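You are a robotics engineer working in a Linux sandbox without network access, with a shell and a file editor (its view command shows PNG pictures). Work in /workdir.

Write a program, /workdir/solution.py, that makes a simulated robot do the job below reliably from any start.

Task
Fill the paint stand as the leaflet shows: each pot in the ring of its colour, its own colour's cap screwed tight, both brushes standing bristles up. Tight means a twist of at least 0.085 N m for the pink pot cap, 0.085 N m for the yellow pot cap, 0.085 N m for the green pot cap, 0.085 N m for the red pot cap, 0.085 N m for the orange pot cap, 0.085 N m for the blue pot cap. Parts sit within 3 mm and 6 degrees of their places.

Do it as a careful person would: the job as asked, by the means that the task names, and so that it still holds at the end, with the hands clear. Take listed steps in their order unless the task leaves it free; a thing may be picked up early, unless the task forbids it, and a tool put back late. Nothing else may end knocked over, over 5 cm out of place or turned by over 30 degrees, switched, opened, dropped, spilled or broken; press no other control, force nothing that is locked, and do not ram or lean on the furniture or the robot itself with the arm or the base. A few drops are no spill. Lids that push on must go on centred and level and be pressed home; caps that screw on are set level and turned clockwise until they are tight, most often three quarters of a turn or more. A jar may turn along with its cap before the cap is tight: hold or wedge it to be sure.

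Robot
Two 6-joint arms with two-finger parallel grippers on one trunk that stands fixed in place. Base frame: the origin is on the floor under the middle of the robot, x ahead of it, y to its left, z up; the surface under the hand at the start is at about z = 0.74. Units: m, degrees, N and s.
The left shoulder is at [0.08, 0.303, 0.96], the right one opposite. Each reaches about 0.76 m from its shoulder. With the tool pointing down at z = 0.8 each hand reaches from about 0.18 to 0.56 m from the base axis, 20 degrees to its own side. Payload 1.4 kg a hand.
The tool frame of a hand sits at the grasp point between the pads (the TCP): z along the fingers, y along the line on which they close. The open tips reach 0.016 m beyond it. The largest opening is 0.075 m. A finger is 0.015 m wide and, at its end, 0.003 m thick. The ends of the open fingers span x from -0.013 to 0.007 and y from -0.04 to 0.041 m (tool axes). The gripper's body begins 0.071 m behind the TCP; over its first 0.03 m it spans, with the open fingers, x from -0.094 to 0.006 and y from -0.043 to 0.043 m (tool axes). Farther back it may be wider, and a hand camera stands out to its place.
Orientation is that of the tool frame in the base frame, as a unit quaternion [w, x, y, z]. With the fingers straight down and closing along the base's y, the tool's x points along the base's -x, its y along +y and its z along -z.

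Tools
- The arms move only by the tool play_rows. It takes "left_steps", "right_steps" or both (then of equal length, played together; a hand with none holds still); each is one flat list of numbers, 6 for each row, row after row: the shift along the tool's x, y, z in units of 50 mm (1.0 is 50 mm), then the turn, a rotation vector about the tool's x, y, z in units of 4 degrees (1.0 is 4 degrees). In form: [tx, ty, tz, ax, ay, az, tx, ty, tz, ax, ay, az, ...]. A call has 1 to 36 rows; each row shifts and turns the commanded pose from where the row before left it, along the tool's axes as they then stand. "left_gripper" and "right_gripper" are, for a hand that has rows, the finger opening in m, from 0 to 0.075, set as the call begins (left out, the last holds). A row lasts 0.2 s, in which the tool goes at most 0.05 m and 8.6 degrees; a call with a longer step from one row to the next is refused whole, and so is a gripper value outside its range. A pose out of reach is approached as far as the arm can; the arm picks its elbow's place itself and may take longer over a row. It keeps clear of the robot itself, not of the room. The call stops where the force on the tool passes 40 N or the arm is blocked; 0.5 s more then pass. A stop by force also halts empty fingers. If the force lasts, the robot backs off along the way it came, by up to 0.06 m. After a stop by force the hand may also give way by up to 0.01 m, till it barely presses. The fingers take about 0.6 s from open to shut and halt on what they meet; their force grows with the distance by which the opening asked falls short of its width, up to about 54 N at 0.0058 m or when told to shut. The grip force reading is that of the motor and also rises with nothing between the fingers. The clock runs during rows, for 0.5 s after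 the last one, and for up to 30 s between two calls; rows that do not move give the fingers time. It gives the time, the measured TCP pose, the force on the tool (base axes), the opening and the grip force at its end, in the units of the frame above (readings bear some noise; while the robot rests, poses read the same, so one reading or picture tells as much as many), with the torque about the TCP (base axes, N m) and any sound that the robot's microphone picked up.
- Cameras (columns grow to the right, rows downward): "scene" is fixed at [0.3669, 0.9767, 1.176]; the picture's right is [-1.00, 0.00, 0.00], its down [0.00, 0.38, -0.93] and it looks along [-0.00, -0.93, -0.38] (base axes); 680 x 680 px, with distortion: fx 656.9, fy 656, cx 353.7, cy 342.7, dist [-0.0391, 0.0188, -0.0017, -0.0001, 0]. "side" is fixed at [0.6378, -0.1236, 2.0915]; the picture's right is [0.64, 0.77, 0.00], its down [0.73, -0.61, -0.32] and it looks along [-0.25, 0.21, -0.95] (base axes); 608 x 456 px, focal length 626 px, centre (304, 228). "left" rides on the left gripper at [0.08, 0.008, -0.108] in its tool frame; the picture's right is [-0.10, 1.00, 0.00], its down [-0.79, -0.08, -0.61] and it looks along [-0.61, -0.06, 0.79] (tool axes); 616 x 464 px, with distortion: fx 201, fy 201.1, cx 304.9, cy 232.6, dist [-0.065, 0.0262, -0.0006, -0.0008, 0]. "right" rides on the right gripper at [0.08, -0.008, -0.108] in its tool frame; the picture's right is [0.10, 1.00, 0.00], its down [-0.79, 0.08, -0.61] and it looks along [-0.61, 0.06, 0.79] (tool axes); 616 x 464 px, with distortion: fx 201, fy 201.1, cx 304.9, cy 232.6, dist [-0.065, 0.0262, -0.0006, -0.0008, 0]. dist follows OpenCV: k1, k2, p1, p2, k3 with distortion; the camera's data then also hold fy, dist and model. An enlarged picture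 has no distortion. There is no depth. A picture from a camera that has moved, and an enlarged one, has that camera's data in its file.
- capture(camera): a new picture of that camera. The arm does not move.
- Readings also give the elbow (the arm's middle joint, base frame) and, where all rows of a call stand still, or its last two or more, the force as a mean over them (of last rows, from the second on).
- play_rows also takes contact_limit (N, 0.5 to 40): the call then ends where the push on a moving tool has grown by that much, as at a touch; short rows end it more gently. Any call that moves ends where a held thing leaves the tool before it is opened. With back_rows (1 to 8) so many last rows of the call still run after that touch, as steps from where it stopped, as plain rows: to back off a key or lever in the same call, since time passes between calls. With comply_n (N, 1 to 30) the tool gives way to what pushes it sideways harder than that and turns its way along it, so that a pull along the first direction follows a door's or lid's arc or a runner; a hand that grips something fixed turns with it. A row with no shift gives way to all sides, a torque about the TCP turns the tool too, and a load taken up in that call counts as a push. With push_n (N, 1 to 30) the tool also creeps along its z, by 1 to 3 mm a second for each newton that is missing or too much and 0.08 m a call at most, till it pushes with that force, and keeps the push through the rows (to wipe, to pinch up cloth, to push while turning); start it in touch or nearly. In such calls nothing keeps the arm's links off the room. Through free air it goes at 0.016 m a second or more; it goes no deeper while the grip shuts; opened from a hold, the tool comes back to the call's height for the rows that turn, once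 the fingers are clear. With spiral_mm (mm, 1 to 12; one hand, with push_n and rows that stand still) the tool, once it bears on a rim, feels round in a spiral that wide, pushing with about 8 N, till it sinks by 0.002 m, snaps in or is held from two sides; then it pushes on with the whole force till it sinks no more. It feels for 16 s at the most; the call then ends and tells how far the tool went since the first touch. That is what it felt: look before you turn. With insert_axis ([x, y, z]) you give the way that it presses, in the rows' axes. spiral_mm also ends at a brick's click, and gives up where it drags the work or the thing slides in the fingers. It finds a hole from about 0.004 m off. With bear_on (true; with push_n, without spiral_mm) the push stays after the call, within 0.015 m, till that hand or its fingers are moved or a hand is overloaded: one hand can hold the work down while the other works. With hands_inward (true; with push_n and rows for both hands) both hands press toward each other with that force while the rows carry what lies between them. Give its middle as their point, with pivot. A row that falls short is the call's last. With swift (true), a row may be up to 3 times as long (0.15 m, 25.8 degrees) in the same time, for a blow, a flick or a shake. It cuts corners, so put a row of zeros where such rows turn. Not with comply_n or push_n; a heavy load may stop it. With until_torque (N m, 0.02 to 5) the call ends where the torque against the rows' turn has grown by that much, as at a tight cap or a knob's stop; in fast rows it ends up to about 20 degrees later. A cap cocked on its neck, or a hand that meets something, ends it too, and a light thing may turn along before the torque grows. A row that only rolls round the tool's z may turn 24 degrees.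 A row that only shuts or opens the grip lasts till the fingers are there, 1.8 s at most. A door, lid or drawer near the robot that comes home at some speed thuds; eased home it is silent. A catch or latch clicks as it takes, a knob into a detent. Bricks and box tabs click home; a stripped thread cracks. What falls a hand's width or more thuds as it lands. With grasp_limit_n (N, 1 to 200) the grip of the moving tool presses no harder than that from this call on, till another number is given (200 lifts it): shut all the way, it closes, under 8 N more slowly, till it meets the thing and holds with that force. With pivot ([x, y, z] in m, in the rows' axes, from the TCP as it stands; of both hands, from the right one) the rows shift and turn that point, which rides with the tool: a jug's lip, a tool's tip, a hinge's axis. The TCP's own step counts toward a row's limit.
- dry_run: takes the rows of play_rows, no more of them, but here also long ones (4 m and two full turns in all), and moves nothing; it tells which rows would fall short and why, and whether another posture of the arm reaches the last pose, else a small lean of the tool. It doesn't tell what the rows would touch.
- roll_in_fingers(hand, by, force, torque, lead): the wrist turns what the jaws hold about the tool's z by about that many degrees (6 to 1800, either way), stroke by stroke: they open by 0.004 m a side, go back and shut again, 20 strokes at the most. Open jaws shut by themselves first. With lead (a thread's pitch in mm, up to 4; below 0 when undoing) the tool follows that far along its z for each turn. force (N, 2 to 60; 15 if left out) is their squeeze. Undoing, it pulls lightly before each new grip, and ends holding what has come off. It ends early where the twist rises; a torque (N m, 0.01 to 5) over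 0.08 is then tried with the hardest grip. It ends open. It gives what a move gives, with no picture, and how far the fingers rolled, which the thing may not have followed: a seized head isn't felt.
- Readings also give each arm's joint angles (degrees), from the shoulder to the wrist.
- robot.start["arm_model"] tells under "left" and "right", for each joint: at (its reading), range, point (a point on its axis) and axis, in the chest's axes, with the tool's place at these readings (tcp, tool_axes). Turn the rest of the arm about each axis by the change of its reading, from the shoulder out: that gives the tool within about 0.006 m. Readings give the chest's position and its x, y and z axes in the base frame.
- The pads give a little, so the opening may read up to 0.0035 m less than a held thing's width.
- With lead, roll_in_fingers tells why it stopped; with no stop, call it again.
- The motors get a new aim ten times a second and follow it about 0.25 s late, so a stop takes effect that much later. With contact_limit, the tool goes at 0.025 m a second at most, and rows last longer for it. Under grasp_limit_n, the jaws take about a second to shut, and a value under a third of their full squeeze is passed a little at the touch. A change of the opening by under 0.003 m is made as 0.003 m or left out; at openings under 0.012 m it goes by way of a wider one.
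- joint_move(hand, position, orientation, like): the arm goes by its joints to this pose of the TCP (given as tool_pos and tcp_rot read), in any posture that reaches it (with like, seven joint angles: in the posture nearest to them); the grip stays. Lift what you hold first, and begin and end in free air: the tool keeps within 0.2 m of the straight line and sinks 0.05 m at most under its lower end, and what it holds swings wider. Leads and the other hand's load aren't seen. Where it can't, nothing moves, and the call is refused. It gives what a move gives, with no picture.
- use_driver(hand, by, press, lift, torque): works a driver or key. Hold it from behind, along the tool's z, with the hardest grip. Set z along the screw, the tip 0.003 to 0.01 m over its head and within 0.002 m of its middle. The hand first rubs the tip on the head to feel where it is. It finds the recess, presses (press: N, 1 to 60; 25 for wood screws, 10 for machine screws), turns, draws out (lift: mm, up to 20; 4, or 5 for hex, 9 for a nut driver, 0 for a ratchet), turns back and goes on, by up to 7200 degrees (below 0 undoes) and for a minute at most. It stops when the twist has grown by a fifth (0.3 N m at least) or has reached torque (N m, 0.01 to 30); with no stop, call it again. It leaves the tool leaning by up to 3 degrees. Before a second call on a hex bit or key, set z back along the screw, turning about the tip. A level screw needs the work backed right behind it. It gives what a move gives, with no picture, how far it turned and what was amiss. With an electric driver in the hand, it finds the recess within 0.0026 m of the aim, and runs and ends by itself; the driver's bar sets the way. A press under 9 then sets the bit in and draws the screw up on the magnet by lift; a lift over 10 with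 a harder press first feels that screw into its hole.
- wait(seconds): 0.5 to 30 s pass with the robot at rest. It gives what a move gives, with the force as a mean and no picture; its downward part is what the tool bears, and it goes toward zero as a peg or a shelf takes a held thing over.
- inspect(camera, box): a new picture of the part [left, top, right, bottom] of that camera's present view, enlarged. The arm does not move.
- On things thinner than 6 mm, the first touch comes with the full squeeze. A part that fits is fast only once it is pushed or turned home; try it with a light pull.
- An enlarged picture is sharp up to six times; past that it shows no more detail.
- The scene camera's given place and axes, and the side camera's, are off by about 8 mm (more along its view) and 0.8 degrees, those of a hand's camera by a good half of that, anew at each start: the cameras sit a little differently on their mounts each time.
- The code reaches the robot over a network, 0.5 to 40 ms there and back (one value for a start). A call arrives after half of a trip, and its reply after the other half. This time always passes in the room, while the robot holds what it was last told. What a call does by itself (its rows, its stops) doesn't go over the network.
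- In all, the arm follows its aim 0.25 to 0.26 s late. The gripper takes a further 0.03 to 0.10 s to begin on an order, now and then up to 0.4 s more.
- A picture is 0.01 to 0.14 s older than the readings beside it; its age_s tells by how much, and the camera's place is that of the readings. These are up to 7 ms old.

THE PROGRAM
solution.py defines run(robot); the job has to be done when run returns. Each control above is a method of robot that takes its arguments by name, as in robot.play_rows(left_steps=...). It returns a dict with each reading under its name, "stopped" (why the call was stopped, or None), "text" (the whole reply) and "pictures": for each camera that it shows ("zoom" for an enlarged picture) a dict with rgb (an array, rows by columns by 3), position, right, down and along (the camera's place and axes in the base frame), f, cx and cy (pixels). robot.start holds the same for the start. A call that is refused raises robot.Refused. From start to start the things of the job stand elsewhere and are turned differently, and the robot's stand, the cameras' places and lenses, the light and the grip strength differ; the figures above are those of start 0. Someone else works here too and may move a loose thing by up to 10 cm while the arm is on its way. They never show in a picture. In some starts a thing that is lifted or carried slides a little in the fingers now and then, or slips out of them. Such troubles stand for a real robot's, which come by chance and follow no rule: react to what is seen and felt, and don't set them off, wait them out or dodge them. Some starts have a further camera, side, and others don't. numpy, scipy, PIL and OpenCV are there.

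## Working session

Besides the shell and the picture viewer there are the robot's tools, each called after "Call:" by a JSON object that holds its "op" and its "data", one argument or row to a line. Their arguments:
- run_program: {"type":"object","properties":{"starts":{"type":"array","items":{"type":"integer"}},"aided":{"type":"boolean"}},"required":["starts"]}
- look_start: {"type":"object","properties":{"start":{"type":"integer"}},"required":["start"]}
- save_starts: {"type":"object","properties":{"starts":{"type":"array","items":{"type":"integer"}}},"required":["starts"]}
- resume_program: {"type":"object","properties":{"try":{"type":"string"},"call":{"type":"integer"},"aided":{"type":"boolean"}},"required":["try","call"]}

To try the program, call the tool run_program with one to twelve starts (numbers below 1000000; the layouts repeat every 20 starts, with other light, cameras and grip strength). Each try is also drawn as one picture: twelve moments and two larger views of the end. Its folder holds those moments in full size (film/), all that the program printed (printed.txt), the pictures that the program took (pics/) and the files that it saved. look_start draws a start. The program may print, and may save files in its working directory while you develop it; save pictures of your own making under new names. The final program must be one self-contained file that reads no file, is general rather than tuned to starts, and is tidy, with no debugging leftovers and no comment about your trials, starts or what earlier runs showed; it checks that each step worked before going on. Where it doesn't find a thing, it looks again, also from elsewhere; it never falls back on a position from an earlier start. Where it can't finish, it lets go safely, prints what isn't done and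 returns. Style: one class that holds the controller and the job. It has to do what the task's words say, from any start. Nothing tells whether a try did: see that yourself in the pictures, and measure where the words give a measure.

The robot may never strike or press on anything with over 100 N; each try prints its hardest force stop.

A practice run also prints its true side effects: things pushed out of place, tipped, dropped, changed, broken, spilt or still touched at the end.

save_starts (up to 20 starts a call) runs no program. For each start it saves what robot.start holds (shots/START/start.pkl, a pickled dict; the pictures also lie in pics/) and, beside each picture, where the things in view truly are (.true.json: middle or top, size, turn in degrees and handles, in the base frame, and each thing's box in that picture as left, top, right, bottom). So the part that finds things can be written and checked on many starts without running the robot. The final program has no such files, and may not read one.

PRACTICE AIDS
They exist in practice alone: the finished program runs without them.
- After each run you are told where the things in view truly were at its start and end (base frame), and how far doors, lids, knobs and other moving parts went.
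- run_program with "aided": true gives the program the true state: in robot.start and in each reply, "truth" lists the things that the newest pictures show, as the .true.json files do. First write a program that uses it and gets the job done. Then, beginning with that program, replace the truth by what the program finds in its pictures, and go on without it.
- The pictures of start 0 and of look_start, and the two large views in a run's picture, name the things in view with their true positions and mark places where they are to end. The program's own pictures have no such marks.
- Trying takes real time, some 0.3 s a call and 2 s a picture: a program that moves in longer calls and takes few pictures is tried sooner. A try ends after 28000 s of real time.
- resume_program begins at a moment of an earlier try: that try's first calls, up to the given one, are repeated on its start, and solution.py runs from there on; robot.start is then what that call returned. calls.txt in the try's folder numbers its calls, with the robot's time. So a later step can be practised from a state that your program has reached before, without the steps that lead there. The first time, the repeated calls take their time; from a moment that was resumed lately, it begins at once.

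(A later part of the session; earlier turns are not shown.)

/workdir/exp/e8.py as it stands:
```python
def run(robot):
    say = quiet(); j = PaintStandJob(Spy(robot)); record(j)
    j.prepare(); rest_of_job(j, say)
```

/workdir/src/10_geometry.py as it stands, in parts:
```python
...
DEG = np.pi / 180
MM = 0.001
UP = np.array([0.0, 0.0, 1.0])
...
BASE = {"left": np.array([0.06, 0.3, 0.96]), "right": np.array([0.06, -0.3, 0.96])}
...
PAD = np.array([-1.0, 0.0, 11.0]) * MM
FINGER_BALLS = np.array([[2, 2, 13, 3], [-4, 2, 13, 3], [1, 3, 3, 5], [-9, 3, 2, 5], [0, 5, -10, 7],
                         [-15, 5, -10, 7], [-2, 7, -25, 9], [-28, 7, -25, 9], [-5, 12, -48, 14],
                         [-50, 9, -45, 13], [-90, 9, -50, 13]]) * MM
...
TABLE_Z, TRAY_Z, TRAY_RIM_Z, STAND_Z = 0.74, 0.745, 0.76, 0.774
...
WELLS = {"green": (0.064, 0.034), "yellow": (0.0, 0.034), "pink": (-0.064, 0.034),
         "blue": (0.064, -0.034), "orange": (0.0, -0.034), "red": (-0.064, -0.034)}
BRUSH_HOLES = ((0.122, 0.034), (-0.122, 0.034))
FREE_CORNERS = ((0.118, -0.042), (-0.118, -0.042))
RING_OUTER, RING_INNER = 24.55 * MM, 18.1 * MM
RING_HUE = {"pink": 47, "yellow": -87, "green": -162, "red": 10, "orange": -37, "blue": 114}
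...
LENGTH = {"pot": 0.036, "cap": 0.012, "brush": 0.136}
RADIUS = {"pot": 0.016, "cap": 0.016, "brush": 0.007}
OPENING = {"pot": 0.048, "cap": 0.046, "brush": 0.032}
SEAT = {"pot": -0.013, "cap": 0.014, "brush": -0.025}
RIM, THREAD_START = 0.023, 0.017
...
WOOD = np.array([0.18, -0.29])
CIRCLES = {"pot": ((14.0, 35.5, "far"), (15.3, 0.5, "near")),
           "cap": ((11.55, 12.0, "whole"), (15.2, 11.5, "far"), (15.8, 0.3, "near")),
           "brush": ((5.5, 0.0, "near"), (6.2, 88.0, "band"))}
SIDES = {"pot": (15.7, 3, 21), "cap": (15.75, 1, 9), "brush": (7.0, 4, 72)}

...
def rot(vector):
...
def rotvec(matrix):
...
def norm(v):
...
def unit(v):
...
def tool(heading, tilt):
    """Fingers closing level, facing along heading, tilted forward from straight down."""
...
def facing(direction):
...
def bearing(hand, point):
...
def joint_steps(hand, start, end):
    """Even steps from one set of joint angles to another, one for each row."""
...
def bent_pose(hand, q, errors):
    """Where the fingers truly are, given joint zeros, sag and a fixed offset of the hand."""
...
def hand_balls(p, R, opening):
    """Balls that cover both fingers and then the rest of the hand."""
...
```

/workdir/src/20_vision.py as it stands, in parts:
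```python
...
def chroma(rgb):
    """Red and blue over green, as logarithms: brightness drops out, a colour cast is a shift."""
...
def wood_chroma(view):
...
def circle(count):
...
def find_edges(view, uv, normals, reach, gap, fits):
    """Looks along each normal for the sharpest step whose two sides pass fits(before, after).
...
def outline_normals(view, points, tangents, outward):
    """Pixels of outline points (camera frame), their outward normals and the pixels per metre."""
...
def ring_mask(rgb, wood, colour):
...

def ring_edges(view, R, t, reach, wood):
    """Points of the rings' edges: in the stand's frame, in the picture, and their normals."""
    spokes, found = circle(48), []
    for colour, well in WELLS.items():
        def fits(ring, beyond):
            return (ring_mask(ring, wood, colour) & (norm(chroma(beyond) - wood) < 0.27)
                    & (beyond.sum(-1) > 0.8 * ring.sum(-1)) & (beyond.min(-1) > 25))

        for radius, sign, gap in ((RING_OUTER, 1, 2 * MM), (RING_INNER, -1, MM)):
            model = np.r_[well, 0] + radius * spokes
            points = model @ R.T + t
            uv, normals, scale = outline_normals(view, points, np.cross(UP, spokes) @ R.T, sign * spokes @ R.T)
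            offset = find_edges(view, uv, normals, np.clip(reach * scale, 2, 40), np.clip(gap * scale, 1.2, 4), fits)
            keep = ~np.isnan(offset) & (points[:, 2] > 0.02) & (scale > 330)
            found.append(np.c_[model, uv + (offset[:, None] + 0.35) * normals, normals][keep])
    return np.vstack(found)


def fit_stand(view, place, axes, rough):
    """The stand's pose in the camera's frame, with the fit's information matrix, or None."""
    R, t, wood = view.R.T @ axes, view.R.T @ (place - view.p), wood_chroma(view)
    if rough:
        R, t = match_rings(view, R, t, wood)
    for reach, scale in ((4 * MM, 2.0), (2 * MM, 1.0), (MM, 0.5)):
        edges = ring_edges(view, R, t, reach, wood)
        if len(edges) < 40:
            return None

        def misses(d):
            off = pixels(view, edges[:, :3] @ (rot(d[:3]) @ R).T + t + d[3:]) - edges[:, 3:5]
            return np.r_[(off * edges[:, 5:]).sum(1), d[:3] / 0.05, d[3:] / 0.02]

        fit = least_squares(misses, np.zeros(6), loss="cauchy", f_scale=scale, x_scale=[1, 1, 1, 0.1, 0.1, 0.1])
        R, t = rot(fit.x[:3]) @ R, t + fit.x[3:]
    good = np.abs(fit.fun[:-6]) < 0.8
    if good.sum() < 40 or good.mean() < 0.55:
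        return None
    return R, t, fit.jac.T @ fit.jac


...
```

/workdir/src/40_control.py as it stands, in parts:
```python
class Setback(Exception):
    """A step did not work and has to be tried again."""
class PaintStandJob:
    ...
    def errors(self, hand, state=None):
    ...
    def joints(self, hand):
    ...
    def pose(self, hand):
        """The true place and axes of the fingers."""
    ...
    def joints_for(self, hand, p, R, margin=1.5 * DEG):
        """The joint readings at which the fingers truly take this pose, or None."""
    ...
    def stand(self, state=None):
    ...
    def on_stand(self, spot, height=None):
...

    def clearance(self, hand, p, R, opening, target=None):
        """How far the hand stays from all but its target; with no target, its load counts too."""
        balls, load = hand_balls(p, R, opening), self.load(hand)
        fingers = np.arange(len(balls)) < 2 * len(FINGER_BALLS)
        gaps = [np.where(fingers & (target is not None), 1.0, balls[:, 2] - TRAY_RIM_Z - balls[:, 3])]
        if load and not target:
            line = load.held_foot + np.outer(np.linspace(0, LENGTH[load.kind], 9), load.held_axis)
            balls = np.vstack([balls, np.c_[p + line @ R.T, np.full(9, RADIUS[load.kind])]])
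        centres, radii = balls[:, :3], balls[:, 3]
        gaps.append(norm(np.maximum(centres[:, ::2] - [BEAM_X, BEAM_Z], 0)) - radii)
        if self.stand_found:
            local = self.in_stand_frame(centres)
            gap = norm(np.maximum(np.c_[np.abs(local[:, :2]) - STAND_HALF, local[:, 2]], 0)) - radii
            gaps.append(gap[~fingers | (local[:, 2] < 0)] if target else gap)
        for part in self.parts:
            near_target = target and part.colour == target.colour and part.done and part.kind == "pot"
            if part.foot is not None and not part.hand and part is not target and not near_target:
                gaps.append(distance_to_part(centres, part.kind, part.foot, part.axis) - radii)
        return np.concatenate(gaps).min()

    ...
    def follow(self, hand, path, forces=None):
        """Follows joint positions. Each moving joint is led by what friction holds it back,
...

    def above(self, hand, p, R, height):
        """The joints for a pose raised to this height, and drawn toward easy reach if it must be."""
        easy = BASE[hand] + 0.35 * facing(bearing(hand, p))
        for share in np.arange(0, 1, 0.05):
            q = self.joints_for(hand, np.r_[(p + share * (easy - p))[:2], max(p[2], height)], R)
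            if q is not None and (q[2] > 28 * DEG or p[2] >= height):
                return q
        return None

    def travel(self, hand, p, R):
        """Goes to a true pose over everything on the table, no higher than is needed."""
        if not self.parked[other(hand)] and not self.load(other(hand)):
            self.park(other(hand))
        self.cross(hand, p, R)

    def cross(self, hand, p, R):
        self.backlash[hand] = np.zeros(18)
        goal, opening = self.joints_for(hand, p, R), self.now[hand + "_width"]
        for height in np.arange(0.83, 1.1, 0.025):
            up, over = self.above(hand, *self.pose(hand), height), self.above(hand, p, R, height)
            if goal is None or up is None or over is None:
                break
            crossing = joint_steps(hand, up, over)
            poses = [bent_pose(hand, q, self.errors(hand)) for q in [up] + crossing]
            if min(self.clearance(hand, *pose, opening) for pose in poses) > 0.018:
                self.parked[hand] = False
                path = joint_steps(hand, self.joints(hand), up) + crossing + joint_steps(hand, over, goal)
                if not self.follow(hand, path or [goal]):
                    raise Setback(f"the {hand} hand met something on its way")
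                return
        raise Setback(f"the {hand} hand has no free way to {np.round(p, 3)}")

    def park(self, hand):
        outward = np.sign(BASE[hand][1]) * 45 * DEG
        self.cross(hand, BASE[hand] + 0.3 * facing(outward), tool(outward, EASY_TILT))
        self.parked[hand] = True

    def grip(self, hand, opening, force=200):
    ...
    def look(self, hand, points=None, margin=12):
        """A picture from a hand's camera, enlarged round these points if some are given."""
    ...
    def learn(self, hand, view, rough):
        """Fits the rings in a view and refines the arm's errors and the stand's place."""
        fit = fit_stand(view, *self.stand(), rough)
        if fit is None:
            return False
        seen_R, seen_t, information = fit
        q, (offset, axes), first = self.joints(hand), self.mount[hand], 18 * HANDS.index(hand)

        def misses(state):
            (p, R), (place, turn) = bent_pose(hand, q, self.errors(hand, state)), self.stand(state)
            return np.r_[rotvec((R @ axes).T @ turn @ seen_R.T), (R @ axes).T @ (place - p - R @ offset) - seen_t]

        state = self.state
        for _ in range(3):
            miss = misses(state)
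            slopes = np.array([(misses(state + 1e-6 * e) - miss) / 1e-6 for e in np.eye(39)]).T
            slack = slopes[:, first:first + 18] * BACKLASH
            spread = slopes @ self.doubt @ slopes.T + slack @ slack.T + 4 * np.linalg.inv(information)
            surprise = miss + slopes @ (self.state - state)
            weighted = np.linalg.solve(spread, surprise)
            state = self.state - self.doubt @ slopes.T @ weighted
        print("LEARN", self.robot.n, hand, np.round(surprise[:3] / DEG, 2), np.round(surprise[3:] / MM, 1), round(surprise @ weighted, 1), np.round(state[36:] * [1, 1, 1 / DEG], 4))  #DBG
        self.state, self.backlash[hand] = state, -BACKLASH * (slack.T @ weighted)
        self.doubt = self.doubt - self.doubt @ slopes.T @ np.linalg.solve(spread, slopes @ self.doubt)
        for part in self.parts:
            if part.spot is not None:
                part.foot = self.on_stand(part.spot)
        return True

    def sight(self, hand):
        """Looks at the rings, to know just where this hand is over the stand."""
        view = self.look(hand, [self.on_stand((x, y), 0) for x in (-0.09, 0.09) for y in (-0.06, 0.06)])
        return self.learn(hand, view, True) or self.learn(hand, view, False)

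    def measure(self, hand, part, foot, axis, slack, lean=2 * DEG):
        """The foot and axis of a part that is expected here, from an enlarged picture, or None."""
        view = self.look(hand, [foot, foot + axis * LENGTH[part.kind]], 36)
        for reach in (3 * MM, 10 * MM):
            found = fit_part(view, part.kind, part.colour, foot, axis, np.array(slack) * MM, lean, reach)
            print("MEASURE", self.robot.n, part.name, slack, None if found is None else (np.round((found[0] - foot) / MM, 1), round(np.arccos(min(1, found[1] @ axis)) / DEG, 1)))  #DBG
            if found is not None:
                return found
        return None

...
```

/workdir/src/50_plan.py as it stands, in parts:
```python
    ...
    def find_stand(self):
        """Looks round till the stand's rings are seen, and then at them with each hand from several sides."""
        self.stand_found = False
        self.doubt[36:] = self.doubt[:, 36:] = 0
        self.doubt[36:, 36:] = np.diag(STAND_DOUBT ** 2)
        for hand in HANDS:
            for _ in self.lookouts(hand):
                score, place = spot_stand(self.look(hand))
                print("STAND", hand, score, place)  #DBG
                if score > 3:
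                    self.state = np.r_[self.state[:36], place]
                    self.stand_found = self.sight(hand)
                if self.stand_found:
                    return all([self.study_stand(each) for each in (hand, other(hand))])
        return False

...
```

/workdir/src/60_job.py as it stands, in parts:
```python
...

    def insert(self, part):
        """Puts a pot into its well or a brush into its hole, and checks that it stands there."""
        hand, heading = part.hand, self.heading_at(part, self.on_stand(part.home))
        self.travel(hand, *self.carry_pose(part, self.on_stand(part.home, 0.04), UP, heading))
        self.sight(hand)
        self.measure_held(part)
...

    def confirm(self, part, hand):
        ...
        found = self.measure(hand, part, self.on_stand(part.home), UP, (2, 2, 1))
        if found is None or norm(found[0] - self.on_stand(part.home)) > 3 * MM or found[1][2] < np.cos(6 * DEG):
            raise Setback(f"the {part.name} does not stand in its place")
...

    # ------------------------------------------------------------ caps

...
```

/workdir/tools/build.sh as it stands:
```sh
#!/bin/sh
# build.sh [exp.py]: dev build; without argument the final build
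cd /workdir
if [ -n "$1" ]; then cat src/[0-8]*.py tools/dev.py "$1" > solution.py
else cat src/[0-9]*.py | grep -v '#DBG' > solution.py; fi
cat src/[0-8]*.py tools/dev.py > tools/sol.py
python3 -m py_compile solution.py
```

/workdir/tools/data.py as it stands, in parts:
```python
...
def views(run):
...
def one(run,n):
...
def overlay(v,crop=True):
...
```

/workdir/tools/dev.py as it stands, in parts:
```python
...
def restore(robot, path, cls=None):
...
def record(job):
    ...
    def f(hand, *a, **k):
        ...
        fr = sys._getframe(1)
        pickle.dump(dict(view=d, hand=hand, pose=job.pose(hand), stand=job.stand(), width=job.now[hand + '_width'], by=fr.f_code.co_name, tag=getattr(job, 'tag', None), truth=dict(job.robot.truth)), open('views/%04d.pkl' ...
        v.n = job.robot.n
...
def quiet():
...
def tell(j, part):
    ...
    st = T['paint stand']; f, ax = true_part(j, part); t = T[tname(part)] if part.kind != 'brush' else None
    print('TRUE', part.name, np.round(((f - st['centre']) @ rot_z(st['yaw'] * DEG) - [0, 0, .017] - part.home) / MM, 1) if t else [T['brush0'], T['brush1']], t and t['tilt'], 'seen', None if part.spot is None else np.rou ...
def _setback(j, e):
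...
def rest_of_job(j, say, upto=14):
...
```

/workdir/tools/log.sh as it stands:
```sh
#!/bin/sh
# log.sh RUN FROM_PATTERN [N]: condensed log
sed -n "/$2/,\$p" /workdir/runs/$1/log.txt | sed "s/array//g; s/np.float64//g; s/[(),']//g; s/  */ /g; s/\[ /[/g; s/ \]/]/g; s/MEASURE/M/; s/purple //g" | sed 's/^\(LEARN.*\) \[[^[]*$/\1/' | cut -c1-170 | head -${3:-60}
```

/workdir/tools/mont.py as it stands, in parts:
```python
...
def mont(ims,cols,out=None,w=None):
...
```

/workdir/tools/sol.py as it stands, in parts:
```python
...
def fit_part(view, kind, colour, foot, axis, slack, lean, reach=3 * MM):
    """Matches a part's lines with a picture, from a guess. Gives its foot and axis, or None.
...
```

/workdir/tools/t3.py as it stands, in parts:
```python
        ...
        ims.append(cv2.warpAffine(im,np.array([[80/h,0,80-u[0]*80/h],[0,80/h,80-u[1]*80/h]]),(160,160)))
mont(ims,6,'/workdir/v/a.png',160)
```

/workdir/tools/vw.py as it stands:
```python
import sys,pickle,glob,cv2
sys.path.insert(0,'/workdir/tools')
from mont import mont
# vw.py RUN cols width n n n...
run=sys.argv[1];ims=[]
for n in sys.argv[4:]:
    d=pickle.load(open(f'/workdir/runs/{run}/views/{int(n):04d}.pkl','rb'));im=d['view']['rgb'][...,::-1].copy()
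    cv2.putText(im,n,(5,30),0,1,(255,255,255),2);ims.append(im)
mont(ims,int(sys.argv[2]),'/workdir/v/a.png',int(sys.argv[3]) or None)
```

```bash
cd /workdir && tools/log.sh 034_start0 '== green cap' 400 | grep 'ROUTE\|TOUCH\|HOOK\|^ON\|STROKE.* [34]00 100\|3 3 0.05\|TRUE\|CHECKPOINT 1[12]' ; tools/log.sh 034_start0 '== purple' 12
```

```text
ROUTE green cap 0.0 left 0.008 15 -54 []
M 206 green cap 3 3 0.05 [-2.4 0.2 -0.] 1.2
TOUCH 206 [-5.3 -0.8 -0.]
HOOK 207 [-1.3 0.3 -6.]
ON 214 left 15 rel -60 pot -32 [0.346 0.195 0.797] 0 0
STROKE 236 300 100 0.0315 [-9.1 2.1 21.6] [0.08 0.23 0.17] rel -15 pot -116 [0.347 0.195 0.794] 0 0
TRUE green cap [-0.4 -0.5 0.] 0 seen [-0.2 -0.7 0.]
ROUTE yellow cap 1.7 right 0.008 20 52 []
M 263 yellow cap 3 3 0.05 [-0.8 -2.8 -0.] 1.2
TOUCH 263 [-4.6 -0.4 -0.]
HOOK 264 [-1.5 1.7 -6.1]
ON 272 left 15 rel 163 pot 135 [0.354 0.131 0.797] 0 0
STROKE 294 300 100 0.0311 [-9.5 3.7 23.9] [0.06 0.21 0.18] rel -158 pot 58 [0.354 0.132 0.794] 0 0
TRUE yellow cap [-0.4 0.2 0.] 0 seen [0.1 -0.5 0.]
ROUTE pink cap 0.0 left 0.008 15 -63 []
M 320 pink cap 3 3 0.05 [-1.9 0.9 -0.] 0.7
TOUCH 320 [-5. -0.8 -0.]
HOOK 321 [0.8 0.9 -6.1]
ON 328 left 15 rel -11 pot -110 [0.361 0.068 0.797] 0 0
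STROKE 350 300 100 0.0311 [-8.8 5.1 25.4] [0.08 0.28 0.18] rel 28 pot 172 [0.361 0.068 0.794] 1 1
TRUE pink cap [-0.3 0.1 0.] 0 seen [-0.5 -0.7 0.]
ROUTE blue cap 1.0 left 0.008 20 -47 []
ROUTE blue cap 1.0 left 0.008 20 -47 []
ROUTE blue cap 3.3 left 0.009 30 -49 []
M 385 blue cap 3 3 0.05 [-4. 0.2 -0.] 1.1
TOUCH 385 [-3.4 -0.5 -0.]
HOOK 386 [-0.9 0.2 -6.5]
ON 393 left 15 rel 75 pot -128 [0.414 0.203 0.797] 0 0
STROKE 415 300 100 0.0308 [-10.3 1.5 23.2] [0.08 0.29 0.2] rel 113 pot 154 [0.414 0.203 0.794] 0 0
TRUE blue cap [0.9 1. 0.] 0 seen [0.4 0. 0.]
ROUTE orange cap 1.2 left 0.008 20 -55 []
M 441 orange cap 3 3 0.05 [-2.7 0.6 -0.] 1.3
TOUCH 441 [-5.1 -0.5 -0.]
HOOK 442 [-2.6 0.5 -6.6]
ON 449 left 15 rel 106 pot 180 [0.42 0.139 0.797] 0 0
STROKE 471 300 100 0.0311 [-6.7 2.1 23.8] [0.06 0.3 0.2] rel 145 pot 100 [0.422 0.139 0.794] 0 0
TRUE orange cap [-0.6 -0.1 0.] 0 seen [-0.5 -1.1 0.]
CHECKPOINT 11 478
ROUTE red cap 0.0 left 0.008 15 -61 []
M 497 red cap 3 3 0.05 [-2.9 0.8 -0.] 1.5
TOUCH 497 [-5. -1.2 -0.]
HOOK 498 [-0.8 0.4 -6.5]
ON 505 left 15 rel -71 pot -65 [0.429 0.076 0.797] 0 0
STROKE 527 300 100 0.0311 [-8.5 4.6 24.4] [0.15 0.31 0.24] rel -31 pot -145 [0.429 0.075 0.794] 0 0
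TRUE red cap [-0.1 -1.5 0.] 0 seen [-0.6 -0.9 0.]
CHECKPOINT 12 534
ROUTE brush 9.5 right 0.098 70 0 []
===== brush
ROUTE brush 9.5 right 0.098 70 0 []
NOTICE 538 right [brush brush]
M 539 brush 10 10 6 [0.1 0.3 3.4] 0.1
M 541 brush 10 10 6 [0.7 -0.2 -1.] 0.1
AT 542 [-0.7 0.6 -1.2]
CLASP 543 brush 0.0112
M 545 brush 3 3 3 [0.4 0. -0.1] 0.3
Setback: the right hand has no free way to [0.322 0.249 0.914]
Setback: the right hand has no free way to [0.322 0.249 0.914]
Setback: the right hand has no free way to [0.322 0.249 0.914]
Setback: the right hand has no free way to [0.322 0.249 0.914]
```

```bash
cd /workdir && cat > tools/t7.py <<'EOF'
from data import *
import collections
res=collections.defaultdict(list)
for r in sys.argv[1:]:
    log=open(f'/workdir/runs/{r}/log.txt').read().split('\n')
    for l in log:
        w=l.split()
        if l.startswith('MEASURE') and ('(2, 2, 1)' in l or '(1, 1, 3)' in l or '(1.5, 1.5' in l) and w[3]!='brush':
            d=one(r,int(w[1])); v=d['v']; c,k=w[2:4]; P,A=d['stand']
            z=THREAD_START if '(1, 1, 3)' in l else SEAT[k]; foot=P+A@np.r_[WELLS[c],z]; key=k+('T' if '(1, 1, 3)' in l else 'H' if '(1.5' in l else '')
            f=fit_part(v,k,c,foot,UP,np.array([3,3,.01])*MM,.3*DEG)
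            if f is None: print('fail',r,l); continue
            rows,uv,n,off,sh,good,seen,m=v.dbg
            for ln in set(rows[:,9]):
                mm=m[rows[seen,9]==ln]
                if len(mm): res[key,int(ln)].append(-np.median(mm)*1e3)
                res[key,int(ln),'good'].append(good[rows[:,9]==ln].mean())
            g=fit_part(v,k,c,f[0],UP,np.array([9,9,9])*MM,2*DEG)
            if g is not None: res[key,'dz'].append((g[0]-f[0])[2]*1e3); res[key,'lean'].append((g[1]@unit(v.R[:,2]*[1,1,0]))/DEG)
            res[key,'radial'].append((f[0]-foot)@unit(v.R[:,2]*[1,1,0])*1e3)
for k in sorted(res,key=str): print(k,len(res[k]),np.round([np.mean(res[k]),np.std(res[k])],2))
EOF
python3 tools/t7.py 034_start0
```

```text
('cap', 'dz') 5 [-1.51  0.44]
('cap', 'lean') 5 [0.74 0.28]
('cap', 'radial') 5 [0.29 0.23]
('cap', -1) 5 [-0.05  0.01]
('cap', -1, 'good') 5 [0.98 0.03]
('cap', 0) 5 [-0.21  0.03]
('cap', 0, 'good') 5 [0.85 0.11]
('cap', 1) 5 [-0.27  0.19]
('cap', 1, 'good') 5 [0.63 0.25]
('cap', 2) 5 [-0.24  0.1 ]
('cap', 2, 'good') 5 [0.62 0.11]
('capH', 'dz') 1 [-1.92  0.  ]
('capH', 'lean') 1 [1.01 0.  ]
('capH', 'radial') 1 [-0.62  0.  ]
('capH', -1) 1 [-0.12  0.  ]
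('capH', -1, 'good') 1 [1. 0.]
('capH', 0) 1 [-0.26  0.  ]
('capH', 0, 'good') 1 [0.73 0.  ]
('capH', 1) 1 [-0.46  0.  ]
('capH', 1, 'good') 1 [0.35 0.  ]
('capH', 2) 1 [-0.18  0.  ]
('capH', 2, 'good') 1 [0.64 0.  ]
('capT', 'dz') 6 [-1.83  0.25]
('capT', 'lean') 6 [0.66 0.33]
('capT', 'radial') 6 [0.26 0.48]
('capT', -1) 6 [-0.09  0.03]
('capT', -1, 'good') 6 [0.99 0.03]
('capT', 0) 6 [-0.28  0.03]
('capT', 0, 'good') 6 [0.68 0.11]
('capT', 1) 6 [-0.3   0.15]
('capT', 1, 'good') 6 [0.69 0.27]
('capT', 2) 6 [-0.18  0.09]
('capT', 2, 'good') 6 [0.78 0.22]
('pot', 'dz') 6 [4.49 1.31]
('pot', 'lean') 6 [0.06 0.51]
('pot', 'radial') 6 [0.26 0.3 ]
('pot', -1) 6 [0.33 0.18]
('pot', -1, 'good') 6 [0.28 0.1 ]
('pot', 0) 6 [0.04 0.02]
('pot', 0, 'good') 6 [0.88 0.04]
('pot', 1) 6 [-0.6  0.2]
('pot', 1, 'good') 6 [0.09 0.05]
('potH', 'dz') 6 [1.45 2.36]
('potH', 'lean') 6 [0.05 0.47]
('potH', 'radial') 6 [0.21 0.28]
('potH', -1) 6 [0.18 0.24]
('potH', -1, 'good') 6 [0.38 0.14]
('potH', 0) 6 [0.03 0.02]
('potH', 0, 'good') 6 [0.89 0.04]
('potH', 1) 6 [0.07 0.98]
('potH', 1, 'good') 6 [0.11 0.1 ]
```

```bash
cd /workdir && sed -i 's/((11.55, 12.0, "whole"), (15.2, 11.5, "far"), (15.8, 0.3, "near"))/((11.3, 12.0, "whole"), (14.95, 11.5, "far"), (15.6, 0.3, "near"))/; s/"cap": (15.75, 1, 9)/"cap": (15.68, 1, 9)/' src/10_geometry.py && tools/build.sh exp/e8.py && cat > tools/ov.py <<'EOF'
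from data import *
# ov.py RUN n... : overlays of the measure calls
r=sys.argv[1]; ims=[]
for n in sys.argv[2:]:
    d=one(r,int(n)); v=d['v']; a=d['args']
    f=fit_part(v,*a) or fit_part(v,*a,10*MM); im=overlay(v); cv2.putText(im,n+(' ok' if f else ' FAIL'),(5,20),0,.6,(255,255,255),2); ims.append(im)
mont(ims,4,'/workdir/v/a.png',300)
EOF
python3 - <<'EOF'
p='/workdir/tools/dev.py'; s=open(p).read()
s=s.replace("by=fr.f_code.co_name,","by=fr.f_code.co_name, args=(lambda L: (L['part'].kind, L['part'].colour, L['foot'], L['axis'], np.array(L['slack']) * MM, L['lean']))(fr.f_locals) if fr.f_code.co_name == 'measure' else None,")
open(p,'w').write(s)
EOF
cat > tools/t8.py <<'EOF'
from data import *
r='034_start0'; ims=[]
for l in open(f'/workdir/runs/{r}/log.txt'):
    w=l.split()
    if l.startswith('MEASURE') and w[3]=='pot' and '(3, 3, 3)' in l:
        d=one(r,int(w[1])); v=d['v']; p,R=d['pose']; foot=p+R@PAD-.0226*UP
        f=fit_part(v,'pot',w[2],foot,UP,np.array([3,3,3])*MM,2*DEG); ims.append(overlay(v))
mont([ims[i] for i in (1,4,7,10)],4,'/workdir/v/a.png',320)
EOF
python3 tools/t8.py
```

```text
(no output)
```

View /workdir/v/a.png

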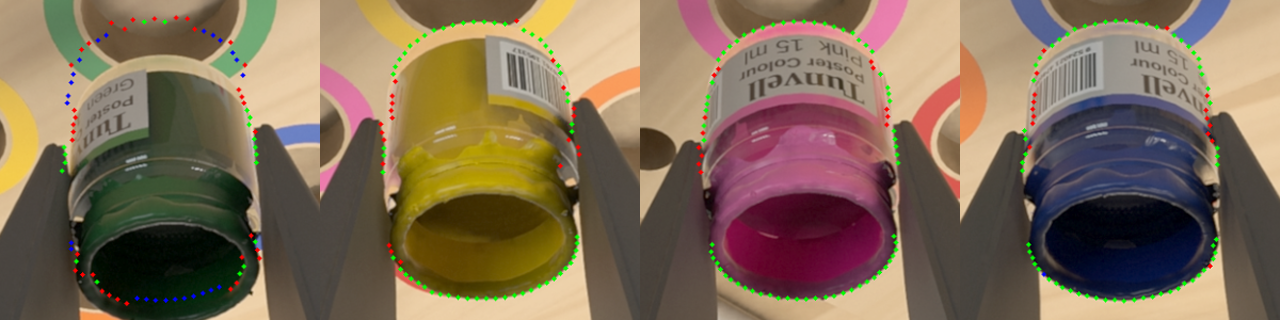

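```bash
cd /workdir && python3 - <<'EOF'
p='src/10_geometry.py'; s=open(p).read()
s=s.replace('((14.0, 35.5, "far"), (15.3, 0.5, "near"))','((14.03, 35.5, "far"), (15.45, 0.5, "near"))').replace('"pot": (15.7, 3, 21)','"pot": (15.85, 3, 21)')
open(p,'w').write(s)
p='src/40_control.py'; s=open(p).read()
a=s.index('    def clearance('); b=s.index('        gaps.append(norm(np.maximum(centres[:, ::2]')
s=s[:a]+'''    def clearance(self, hand, p, R, opening, target=None):
        """How far the hand stays from all but its target; with no target, its load counts too."""
        balls, load = hand_balls(p, R, opening), self.load(hand)
        if load and not target:
            line = load.held_foot + np.outer(np.linspace(0.3 * RADIUS[load.kind], LENGTH[load.kind], 9), load.held_axis)
            balls = np.vstack([balls, np.c_[p + line @ R.T, np.full(9, RADIUS[load.kind])]])
        centres, radii, fingers = balls[:, :3], balls[:, 3], np.arange(len(balls)) < 2 * len(FINGER_BALLS)
        gaps = [np.where(fingers & (target is not None), 1.0, centres[:, 2] - TRAY_RIM_Z - radii)]
'''+s[b:]
a=s.index('    def above('); b=s.index('    def travel(')
s=s[:a]+'''    def above(self, hand, p, R, height):
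        """The joints for a pose raised to this height, and drawn toward an easy one if it must be."""
        toward = bearing(hand, p)
        easy, turn = BASE[hand] + 0.35 * facing(toward), rotvec(tool(toward, 30 * DEG) @ R.T)
        for share in np.arange(0, 1, 0.05):
            q = self.joints_for(hand, np.r_[(p + share * (easy - p))[:2], max(p[2], height)], rot(share * turn) @ R)
            if q is not None and (q[2] > 28 * DEG or p[2] >= height):
                return q
        return None

'''+s[b:]
a=s.index('    def cross('); b=s.index('    def park(')
s=s[:a]+'''    def cross(self, hand, p, R):
        self.backlash[hand] = np.zeros(18)
        here, goal, best = self.joints(hand), self.joints_for(hand, p, R), (-0.008, None)

        def gap(path):
            return min([self.clearance(hand, *bent_pose(hand, q, self.errors(hand)), self.now[hand + "_width"])
                        for q in path] + [0.018])

        for height in np.arange(0.83, 1.1, 0.025):
            up, over = self.above(hand, *self.pose(hand), height), self.above(hand, p, R, height)
            if goal is None or up is None or over is None or best[0] > -MM:
                break
            legs = [joint_steps(hand, *ends) for ends in ((here, up), (up, over), (over, goal))]
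            margin = min(gap(legs[0]) - gap([here]), gap([up] + legs[1]) - 0.018, gap(legs[2]) - gap([goal]))
            best = max(best, (margin, sum(legs, []) or [goal]), key=lambda way: way[0])
        if best[1] is None:
            raise Setback(f"the {hand} hand has no free way to {np.round(p, 3)}")
        self.parked[hand] = False
        if not self.follow(hand, best[1]):
            raise Setback(f"the {hand} hand met something on its way")

'''+s[b:]
open(p,'w').write(s)
EOF
cat > exp/r.py <<'EOF'
def run(robot):
    say = quiet(); j = restore(robot, CK); record(j); j.troubles = []; j.patience = PATIENCE
    rest_of_job(j, say, UPTO)
EOF
cat > tools/res.sh <<'EOF'
#!/bin/sh
# res.sh RUN K [UPTO] [PATIENCE]: build a resume from checkpoint K and tell its call number
cd /workdir; (cat exp/r.py; echo "CK='/workdir/runs/$1/ck_$2.pkl'; UPTO=${3:-14}; PATIENCE=${4:-3}") > /tmp/r.py; tools/build.sh /tmp/r.py; grep "CHECKPOINT $2 " runs/$1/log.txt
EOF
chmod +x tools/res.sh; tools/res.sh 034_start0 12
```

```text
CHECKPOINT 12 534
```

Call:
{"op": "resume_program", "data": {
  "try": "034_start0",
  "call": 534,
  "aided": true
}}

```text
start 0: the program ran to its end; ended at 907 s after 52 calls; force stops 0; side effects: none; picture: runs/035_start0/film.png
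truly, at the start (base frame, m): paint stand middle [0.387, 0.136, 0.757], turned 97.0 degrees; pink paint pot middle [0.472, 0.471, 0.763], turned -38.0 degrees; yellow paint pot middle [0.312, 0.465, 0.763], turned -138.0 degrees; green paint pot middle [0.373, 0.372, 0.763], turned 10.0 degrees; red paint pot middle [0.476, 0.381, 0.763], turned -13.0 degrees; orange paint pot middle [0.316, 0.375, 0.763], turned -113.0 degrees; blue paint pot middle [0.413, 0.476, 0.763], turned -74.0 degrees; chubby brush middle [0.356, -0.199, 0.762], turned -92.0 degrees; chubby brush middle [0.355, -0.245, 0.762], turned -92.0 degrees; pink pot cap middle [0.294, -0.148, 0.751], turned -132.0 degrees; yellow pot cap middle [0.446, -0.153, 0.751], turned -52.0 degrees; green pot cap middle [0.356, -0.096, 0.751], turned -112.0 degrees; red pot cap middle [0.28, -0.094, 0.751], turned -152.0 degrees; orange pot cap middle [0.37, -0.15, 0.751], turned -92.0 degrees; blue pot cap middle [0.432, -0.098, 0.751], turned -72.0 degrees; cap tray middle [0.361, -0.164, 0.75], turned -92.0 degrees
truly, at the end (base frame, m): paint stand middle [0.387, 0.136, 0.757], turned 96.0 degrees; pink paint pot middle [0.361, 0.068, 0.779], turned 170.0 degrees; yellow paint pot middle [0.353, 0.132, 0.779], turned 57.0 degrees; green paint pot middle [0.347, 0.195, 0.779], turned -117.0 degrees; red paint pot middle [0.429, 0.076, 0.779], turned -146.0 degrees; orange paint pot middle [0.421, 0.139, 0.779], turned 99.0 degrees; blue paint pot middle [0.413, 0.204, 0.779], turned 153.0 degrees; chubby brush middle [0.367, 0.011, 0.815], turned -50.0 degrees; chubby brush middle [0.339, 0.253, 0.815], turned -35.0 degrees; pink pot cap middle [0.361, 0.068, 0.794], turned -161.0 degrees; yellow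 pot cap middle [0.353, 0.132, 0.794], turned -101.0 degrees; green pot cap middle [0.347, 0.195, 0.794], turned -132.0 degrees; red pot cap middle [0.429, 0.076, 0.794], turned -176.0 degrees; orange pot cap middle [0.421, 0.139, 0.794], turned -116.0 degrees; blue pot cap middle [0.413, 0.204, 0.794], turned -94.0 degrees; pot tray middle [0.394, 0.423, 0.747], turned -88.0 degrees
DONE 14 []
```

```bash
cd /workdir && tools/log.sh 035_start0 '== purple' 50 | cut -c1-330; grep TRUE runs/035_start0/log.txt | tail -1 | cut -c1-600; python3 tools/vw.py 035_start0 4 330 $(grep 'LEARN\|MEASURE' runs/035_start0/log.txt | awk '{print $2}' | sed -n '4,7p;9,10p')
```

```text
===== brush
ROUTE brush 9.5 right 0.098 70 0 []
NOTICE 538 right [brush brush]
M 539 brush 10 10 6 [0.1 0.2 3.4] 0.1
M 541 brush 10 10 6 [0.4 0.1 -0.5] 0.4
AT 542 [1.2 -0.5 -0.3]
CLASP 543 brush 0.0112
M 545 brush 3 3 3 [0.6 0.6 -0.4] 0.4
M 548 brush 3 3 3 [0.4 -0.3 0.1] 0.3
M 551 brush 3 3 3 [-0. -0.2 0.] 0.3
INSERT 552 [3.1 7.2 26.2]
LEARN 553 right [0.17 0.83 0.02] [-0.1 -1. -0.6] 10.2
M 554 brush 3 3 0.05 [-0.2 -1.1 -0.] 2.3
LEARN 556 right [0.2 0.69 -0.15] [0.3 -1. -1.] 9.7
INSERT 557 [0.2 1.1 16.5]
SEATED 558 [-1.3 -1.4 -0.3]
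M 562 brush 2 2 1 [0.6 2.8 -0.2] 1.7
TRUE brush [{name: chubby brush centre: [0.356 -0.199 0.762] size: [0.014 0.014 0.136] yaw: -92.0 tilt: 90 foot_top_z: [0.754 0.77]} {name: chubby brush centre: [0.339 0.
CHECKPOINT 13 562
===== brush
ROUTE brush 9.8 right 0.098 70 0 []
NOTICE 565 right [brush]
M 566 brush 10 10 6 [0.3 -0.1 3.2] 0.2
M 568 brush 10 10 6 [0. 0.7 -0.8] 0.4
AT 569 [2.2 -1.2 1.]
CLASP 570 brush 0.0115
M 572 brush 3 3 3 [0.1 0.8 -0.7] 0.4
LEARN 574 right [-0.36 0.3 0.03] [-0.1 2.1 -0.1] 12.9
M 575 brush 3 3 3 [0.8 0.5 0.5] 1.9
LEARN 577 right [-0.06 0.27 0.09] [-0.3 0.1 -0.7] 6.5
M 578 brush 3 3 3 [-1.1 -1. -0.4] 0.3
INSERT 579 [-2. -2.6 8.]
SEATED 580 [-1. -1.2 -1.]
LEARN 583 right [-0.02 0.32 0.07] [0.8 -0.4 -0.7] 5.7
M 584 brush 2 2 1 [0.3 1.3 -0.3] 0.4
TRUE brush [{name: chubby brush centre: [0.367 0.011 0.815] size: [0.014 0.014 0.136] yaw: -50.0 tilt: 0 foot_top_z: [0.747 0.883]} {name: chubby brush centre: [0.339 0.2
TRUE purple brush [{'name': 'chubby brush', 'centre': [0.367, 0.011, 0.815], 'size': [0.014, 0.014, 0.136], 'yaw': -50.0, 'tilt': 0, 'foot_top_z': [0.747, 0.883]}, {'name': 'chubby brush', 'centre': [0.339, 0.253, 0.815], 'size': [0.014, 0.014, 0.136], 'yaw': -35.0, 'tilt': 0, 'foot_top_z': [0.747, 0.883]}] None seen [ 1.3 -0.5  0. ]
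```

View /workdir/v/a.png

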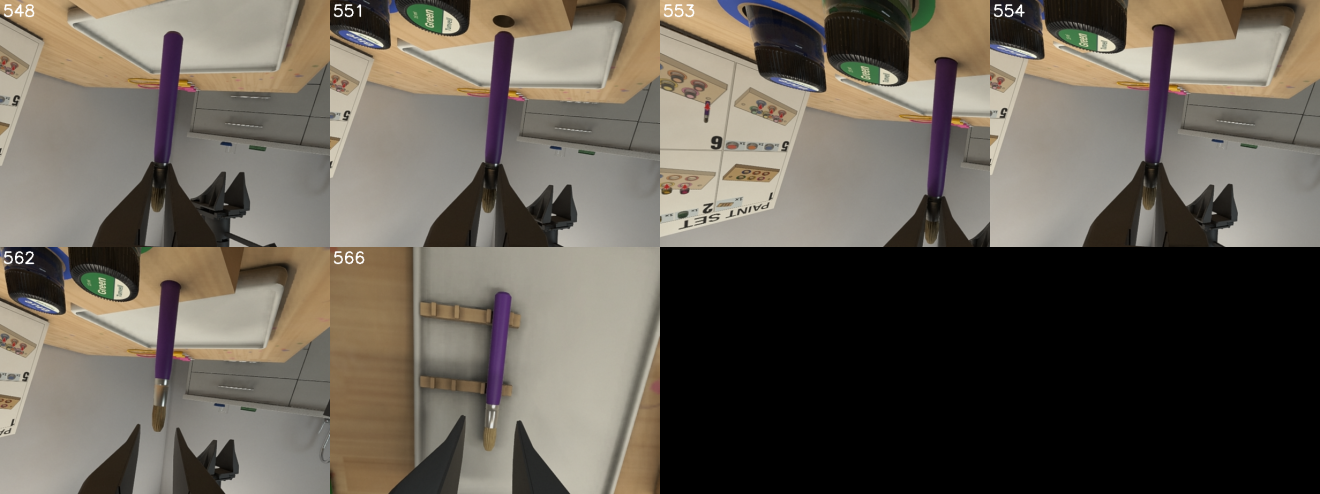

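```bash
cd /workdir && python3 - <<'EOF'
p='src/20_vision.py'; s=open(p).read()
a=s.index('def ring_edges'); b=s.index('def fit_stand')
s=s[:a]+'''def ring_edges(view, R, t, reach, wood):
    """Points of the rings' and holes' edges: in the stand's frame, in the picture, and their normals."""
    spokes, found = circle(48), []
    edges = [(colour, well, *edge) for colour, well in WELLS.items()
             for edge in ((RING_OUTER, 1, 2 * MM), (RING_INNER, -1, MM))]
    for colour, middle, radius, sign, gap in edges + [(None, hole, HOLE_RADIUS, 1, MM) for hole in BRUSH_HOLES]:
        def fits(within, beyond):
            bare = (norm(chroma(beyond) - wood) < 0.27) & (beyond.min(-1) > 25)
            if colour:
                return bare & ring_mask(within, wood, colour) & (beyond.sum(-1) > 0.8 * within.sum(-1))
            return bare & (within.sum(-1) < 0.7 * beyond.sum(-1)) & (within[..., 2] < within[..., 1] + 3)

        model = np.r_[middle, 0] + radius * spokes
        points = model @ R.T + t
        uv, normals, scale = outline_normals(view, points, np.cross(UP, spokes) @ R.T, sign * spokes @ R.T)
        offset = find_edges(view, uv, normals, np.clip(reach * scale, 2, 40), np.clip(gap * scale, 1.2, 4), fits)
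        keep = ~np.isnan(offset) & (points[:, 2] > 0.02) & (scale > 330)
        found.append(np.c_[model, uv + (offset[:, None] + 0.35) * normals, normals][keep])
    return np.vstack(found)


'''+s[b:]
s=s.replace("if len(edges) < 40:","if len(edges) < 28:").replace("if good.sum() < 40 or","if good.sum() < 28 or")
open(p,'w').write(s)
p='src/10_geometry.py'; s=open(p).read()
s=s.replace("RING_OUTER, RING_INNER = 24.55 * MM, 18.1 * MM","RING_OUTER, RING_INNER, HOLE_RADIUS = 24.55 * MM, 18.1 * MM, 8 * MM").replace('"brush": -0.025}','"brush": -0.027}')
open(p,'w').write(s)
EOF
tools/build.sh exp/e8.py; cat > tools/t9.py <<'EOF'
from data import *
out=[]
for r in ['034_start0','032_start10','032_start16','032_start21']:
    for d in views(r):
        if d['by']!='sight' or d['tag']: continue
        v=d['v']; f=fit_stand(v,*d['stand'],True)
        if f is None: continue
        R,t,_=f; e=ring_edges(v,R,t,1.5*MM,wood_chroma(v))
        for h in BRUSH_HOLES:
            m=e[norm(e[:,:2]-h)<.01]
            if len(m)<30: continue
            ray=np.c_[(m[:,3:5]-v.centre)/v.f,np.ones(len(m))]@R; o=-t@R; P=o+ray*(-o[2]/ray[:,2:]); P=P[:,:2]-h
            x=least_squares(lambda x:norm(P-x[:2])-x[2],[0,0,.008],loss='cauchy',f_scale=2e-4).x; out.append(np.r_[x[0]*np.sign(h[0]),x[1:],len(m)/1e3]*1e3)
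out=np.array(out); print(len(out),np.median(out,0),out.std(0))
EOF
python3 tools/t9.py
```

```text
54 [-0.0645  0.0008  7.6343 48.    ] [0.0559 0.065  0.087  4.9226]
```

```bash
cd /workdir && sed -i 's/18.1 \* MM, 8 \* MM/18.1 * MM, 7.65 * MM/' src/10_geometry.py && python3 - <<'EOF'
p='src/40_control.py'; s=open(p).read()
a=s.index('    def sight('); b=s.index('    def measure(')
s=s[:a]+'''    def sight(self, hand, spot=(0, 0), rough=False):
        """Looks at the rings and holes round a spot, to know just where this hand is over the stand."""
        corners = [self.on_stand((0.6 * spot[0] + x, y), 0) for x in (-0.09, 0.09) for y in (-0.06, 0.06)]
        view = self.look(hand, corners)
        print("SIGHT", self.robot.n, end=" ")  #DBG
        return self.learn(hand, view, rough) or self.learn(hand, view, not rough)

'''+s[b:]
s=s.replace('print("LEARN", self.robot.n, hand,','print("LEARN", hand, int(rough),')
s=s.replace('''        if fit is None:
            return False
        seen_R''','''        if fit is None:
            print("unseen", end="\\n" if rough else " ")  #DBG
            return False
        seen_R''')
open(p,'w').write(s)
p='src/50_plan.py'; s=open(p).read()
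s=s.replace("self.sight(hand)","self.sight(hand, rough=True)")
open(p,'w').write(s)
p='src/60_job.py'; s=open(p).read()
a=s.index('    def insert('); b=s.index('    # ------------------------------------------------------------ caps')
s=s[:a]+s[a:b].replace("self.sight(hand)","self.sight(hand, part.home)").replace("> 3 * MM or found","> 4 * MM or found")+s[b:]
open(p,'w').write(s)
EOF
sed -i 's/ | sed .s\/^\\(LEARN\.\*\\)/ | sed '"'"'s\/\\(LEARN.*\\)/' tools/log.sh; cat tools/log.sh | tail -1 | cut -c1-250; python3 - <<'EOF'
p='/workdir/tools/dev.py'; s=open(p).read()
s=s.replace("if t else [T['brush0'], T['brush1']]","if t else [(b['centre'], b['tilt']) for b in (T['brush0'], T.get('brush1', T['brush0']))]")
open(p,'w').write(s)
EOF
tools/build.sh exp/e8.py
```

```text
sed -n "/$2/,\$p" /workdir/runs/$1/log.txt | sed "s/array//g; s/np.float64//g; s/[(),']//g; s/  */ /g; s/\[ /[/g; s/ \]/]/g; s/MEASURE/M/; s/purple //g" | sed 's/\(LEARN.*\) \[[^[]*$/\1/' | cut -c1-170 | head -${3:-60}
```

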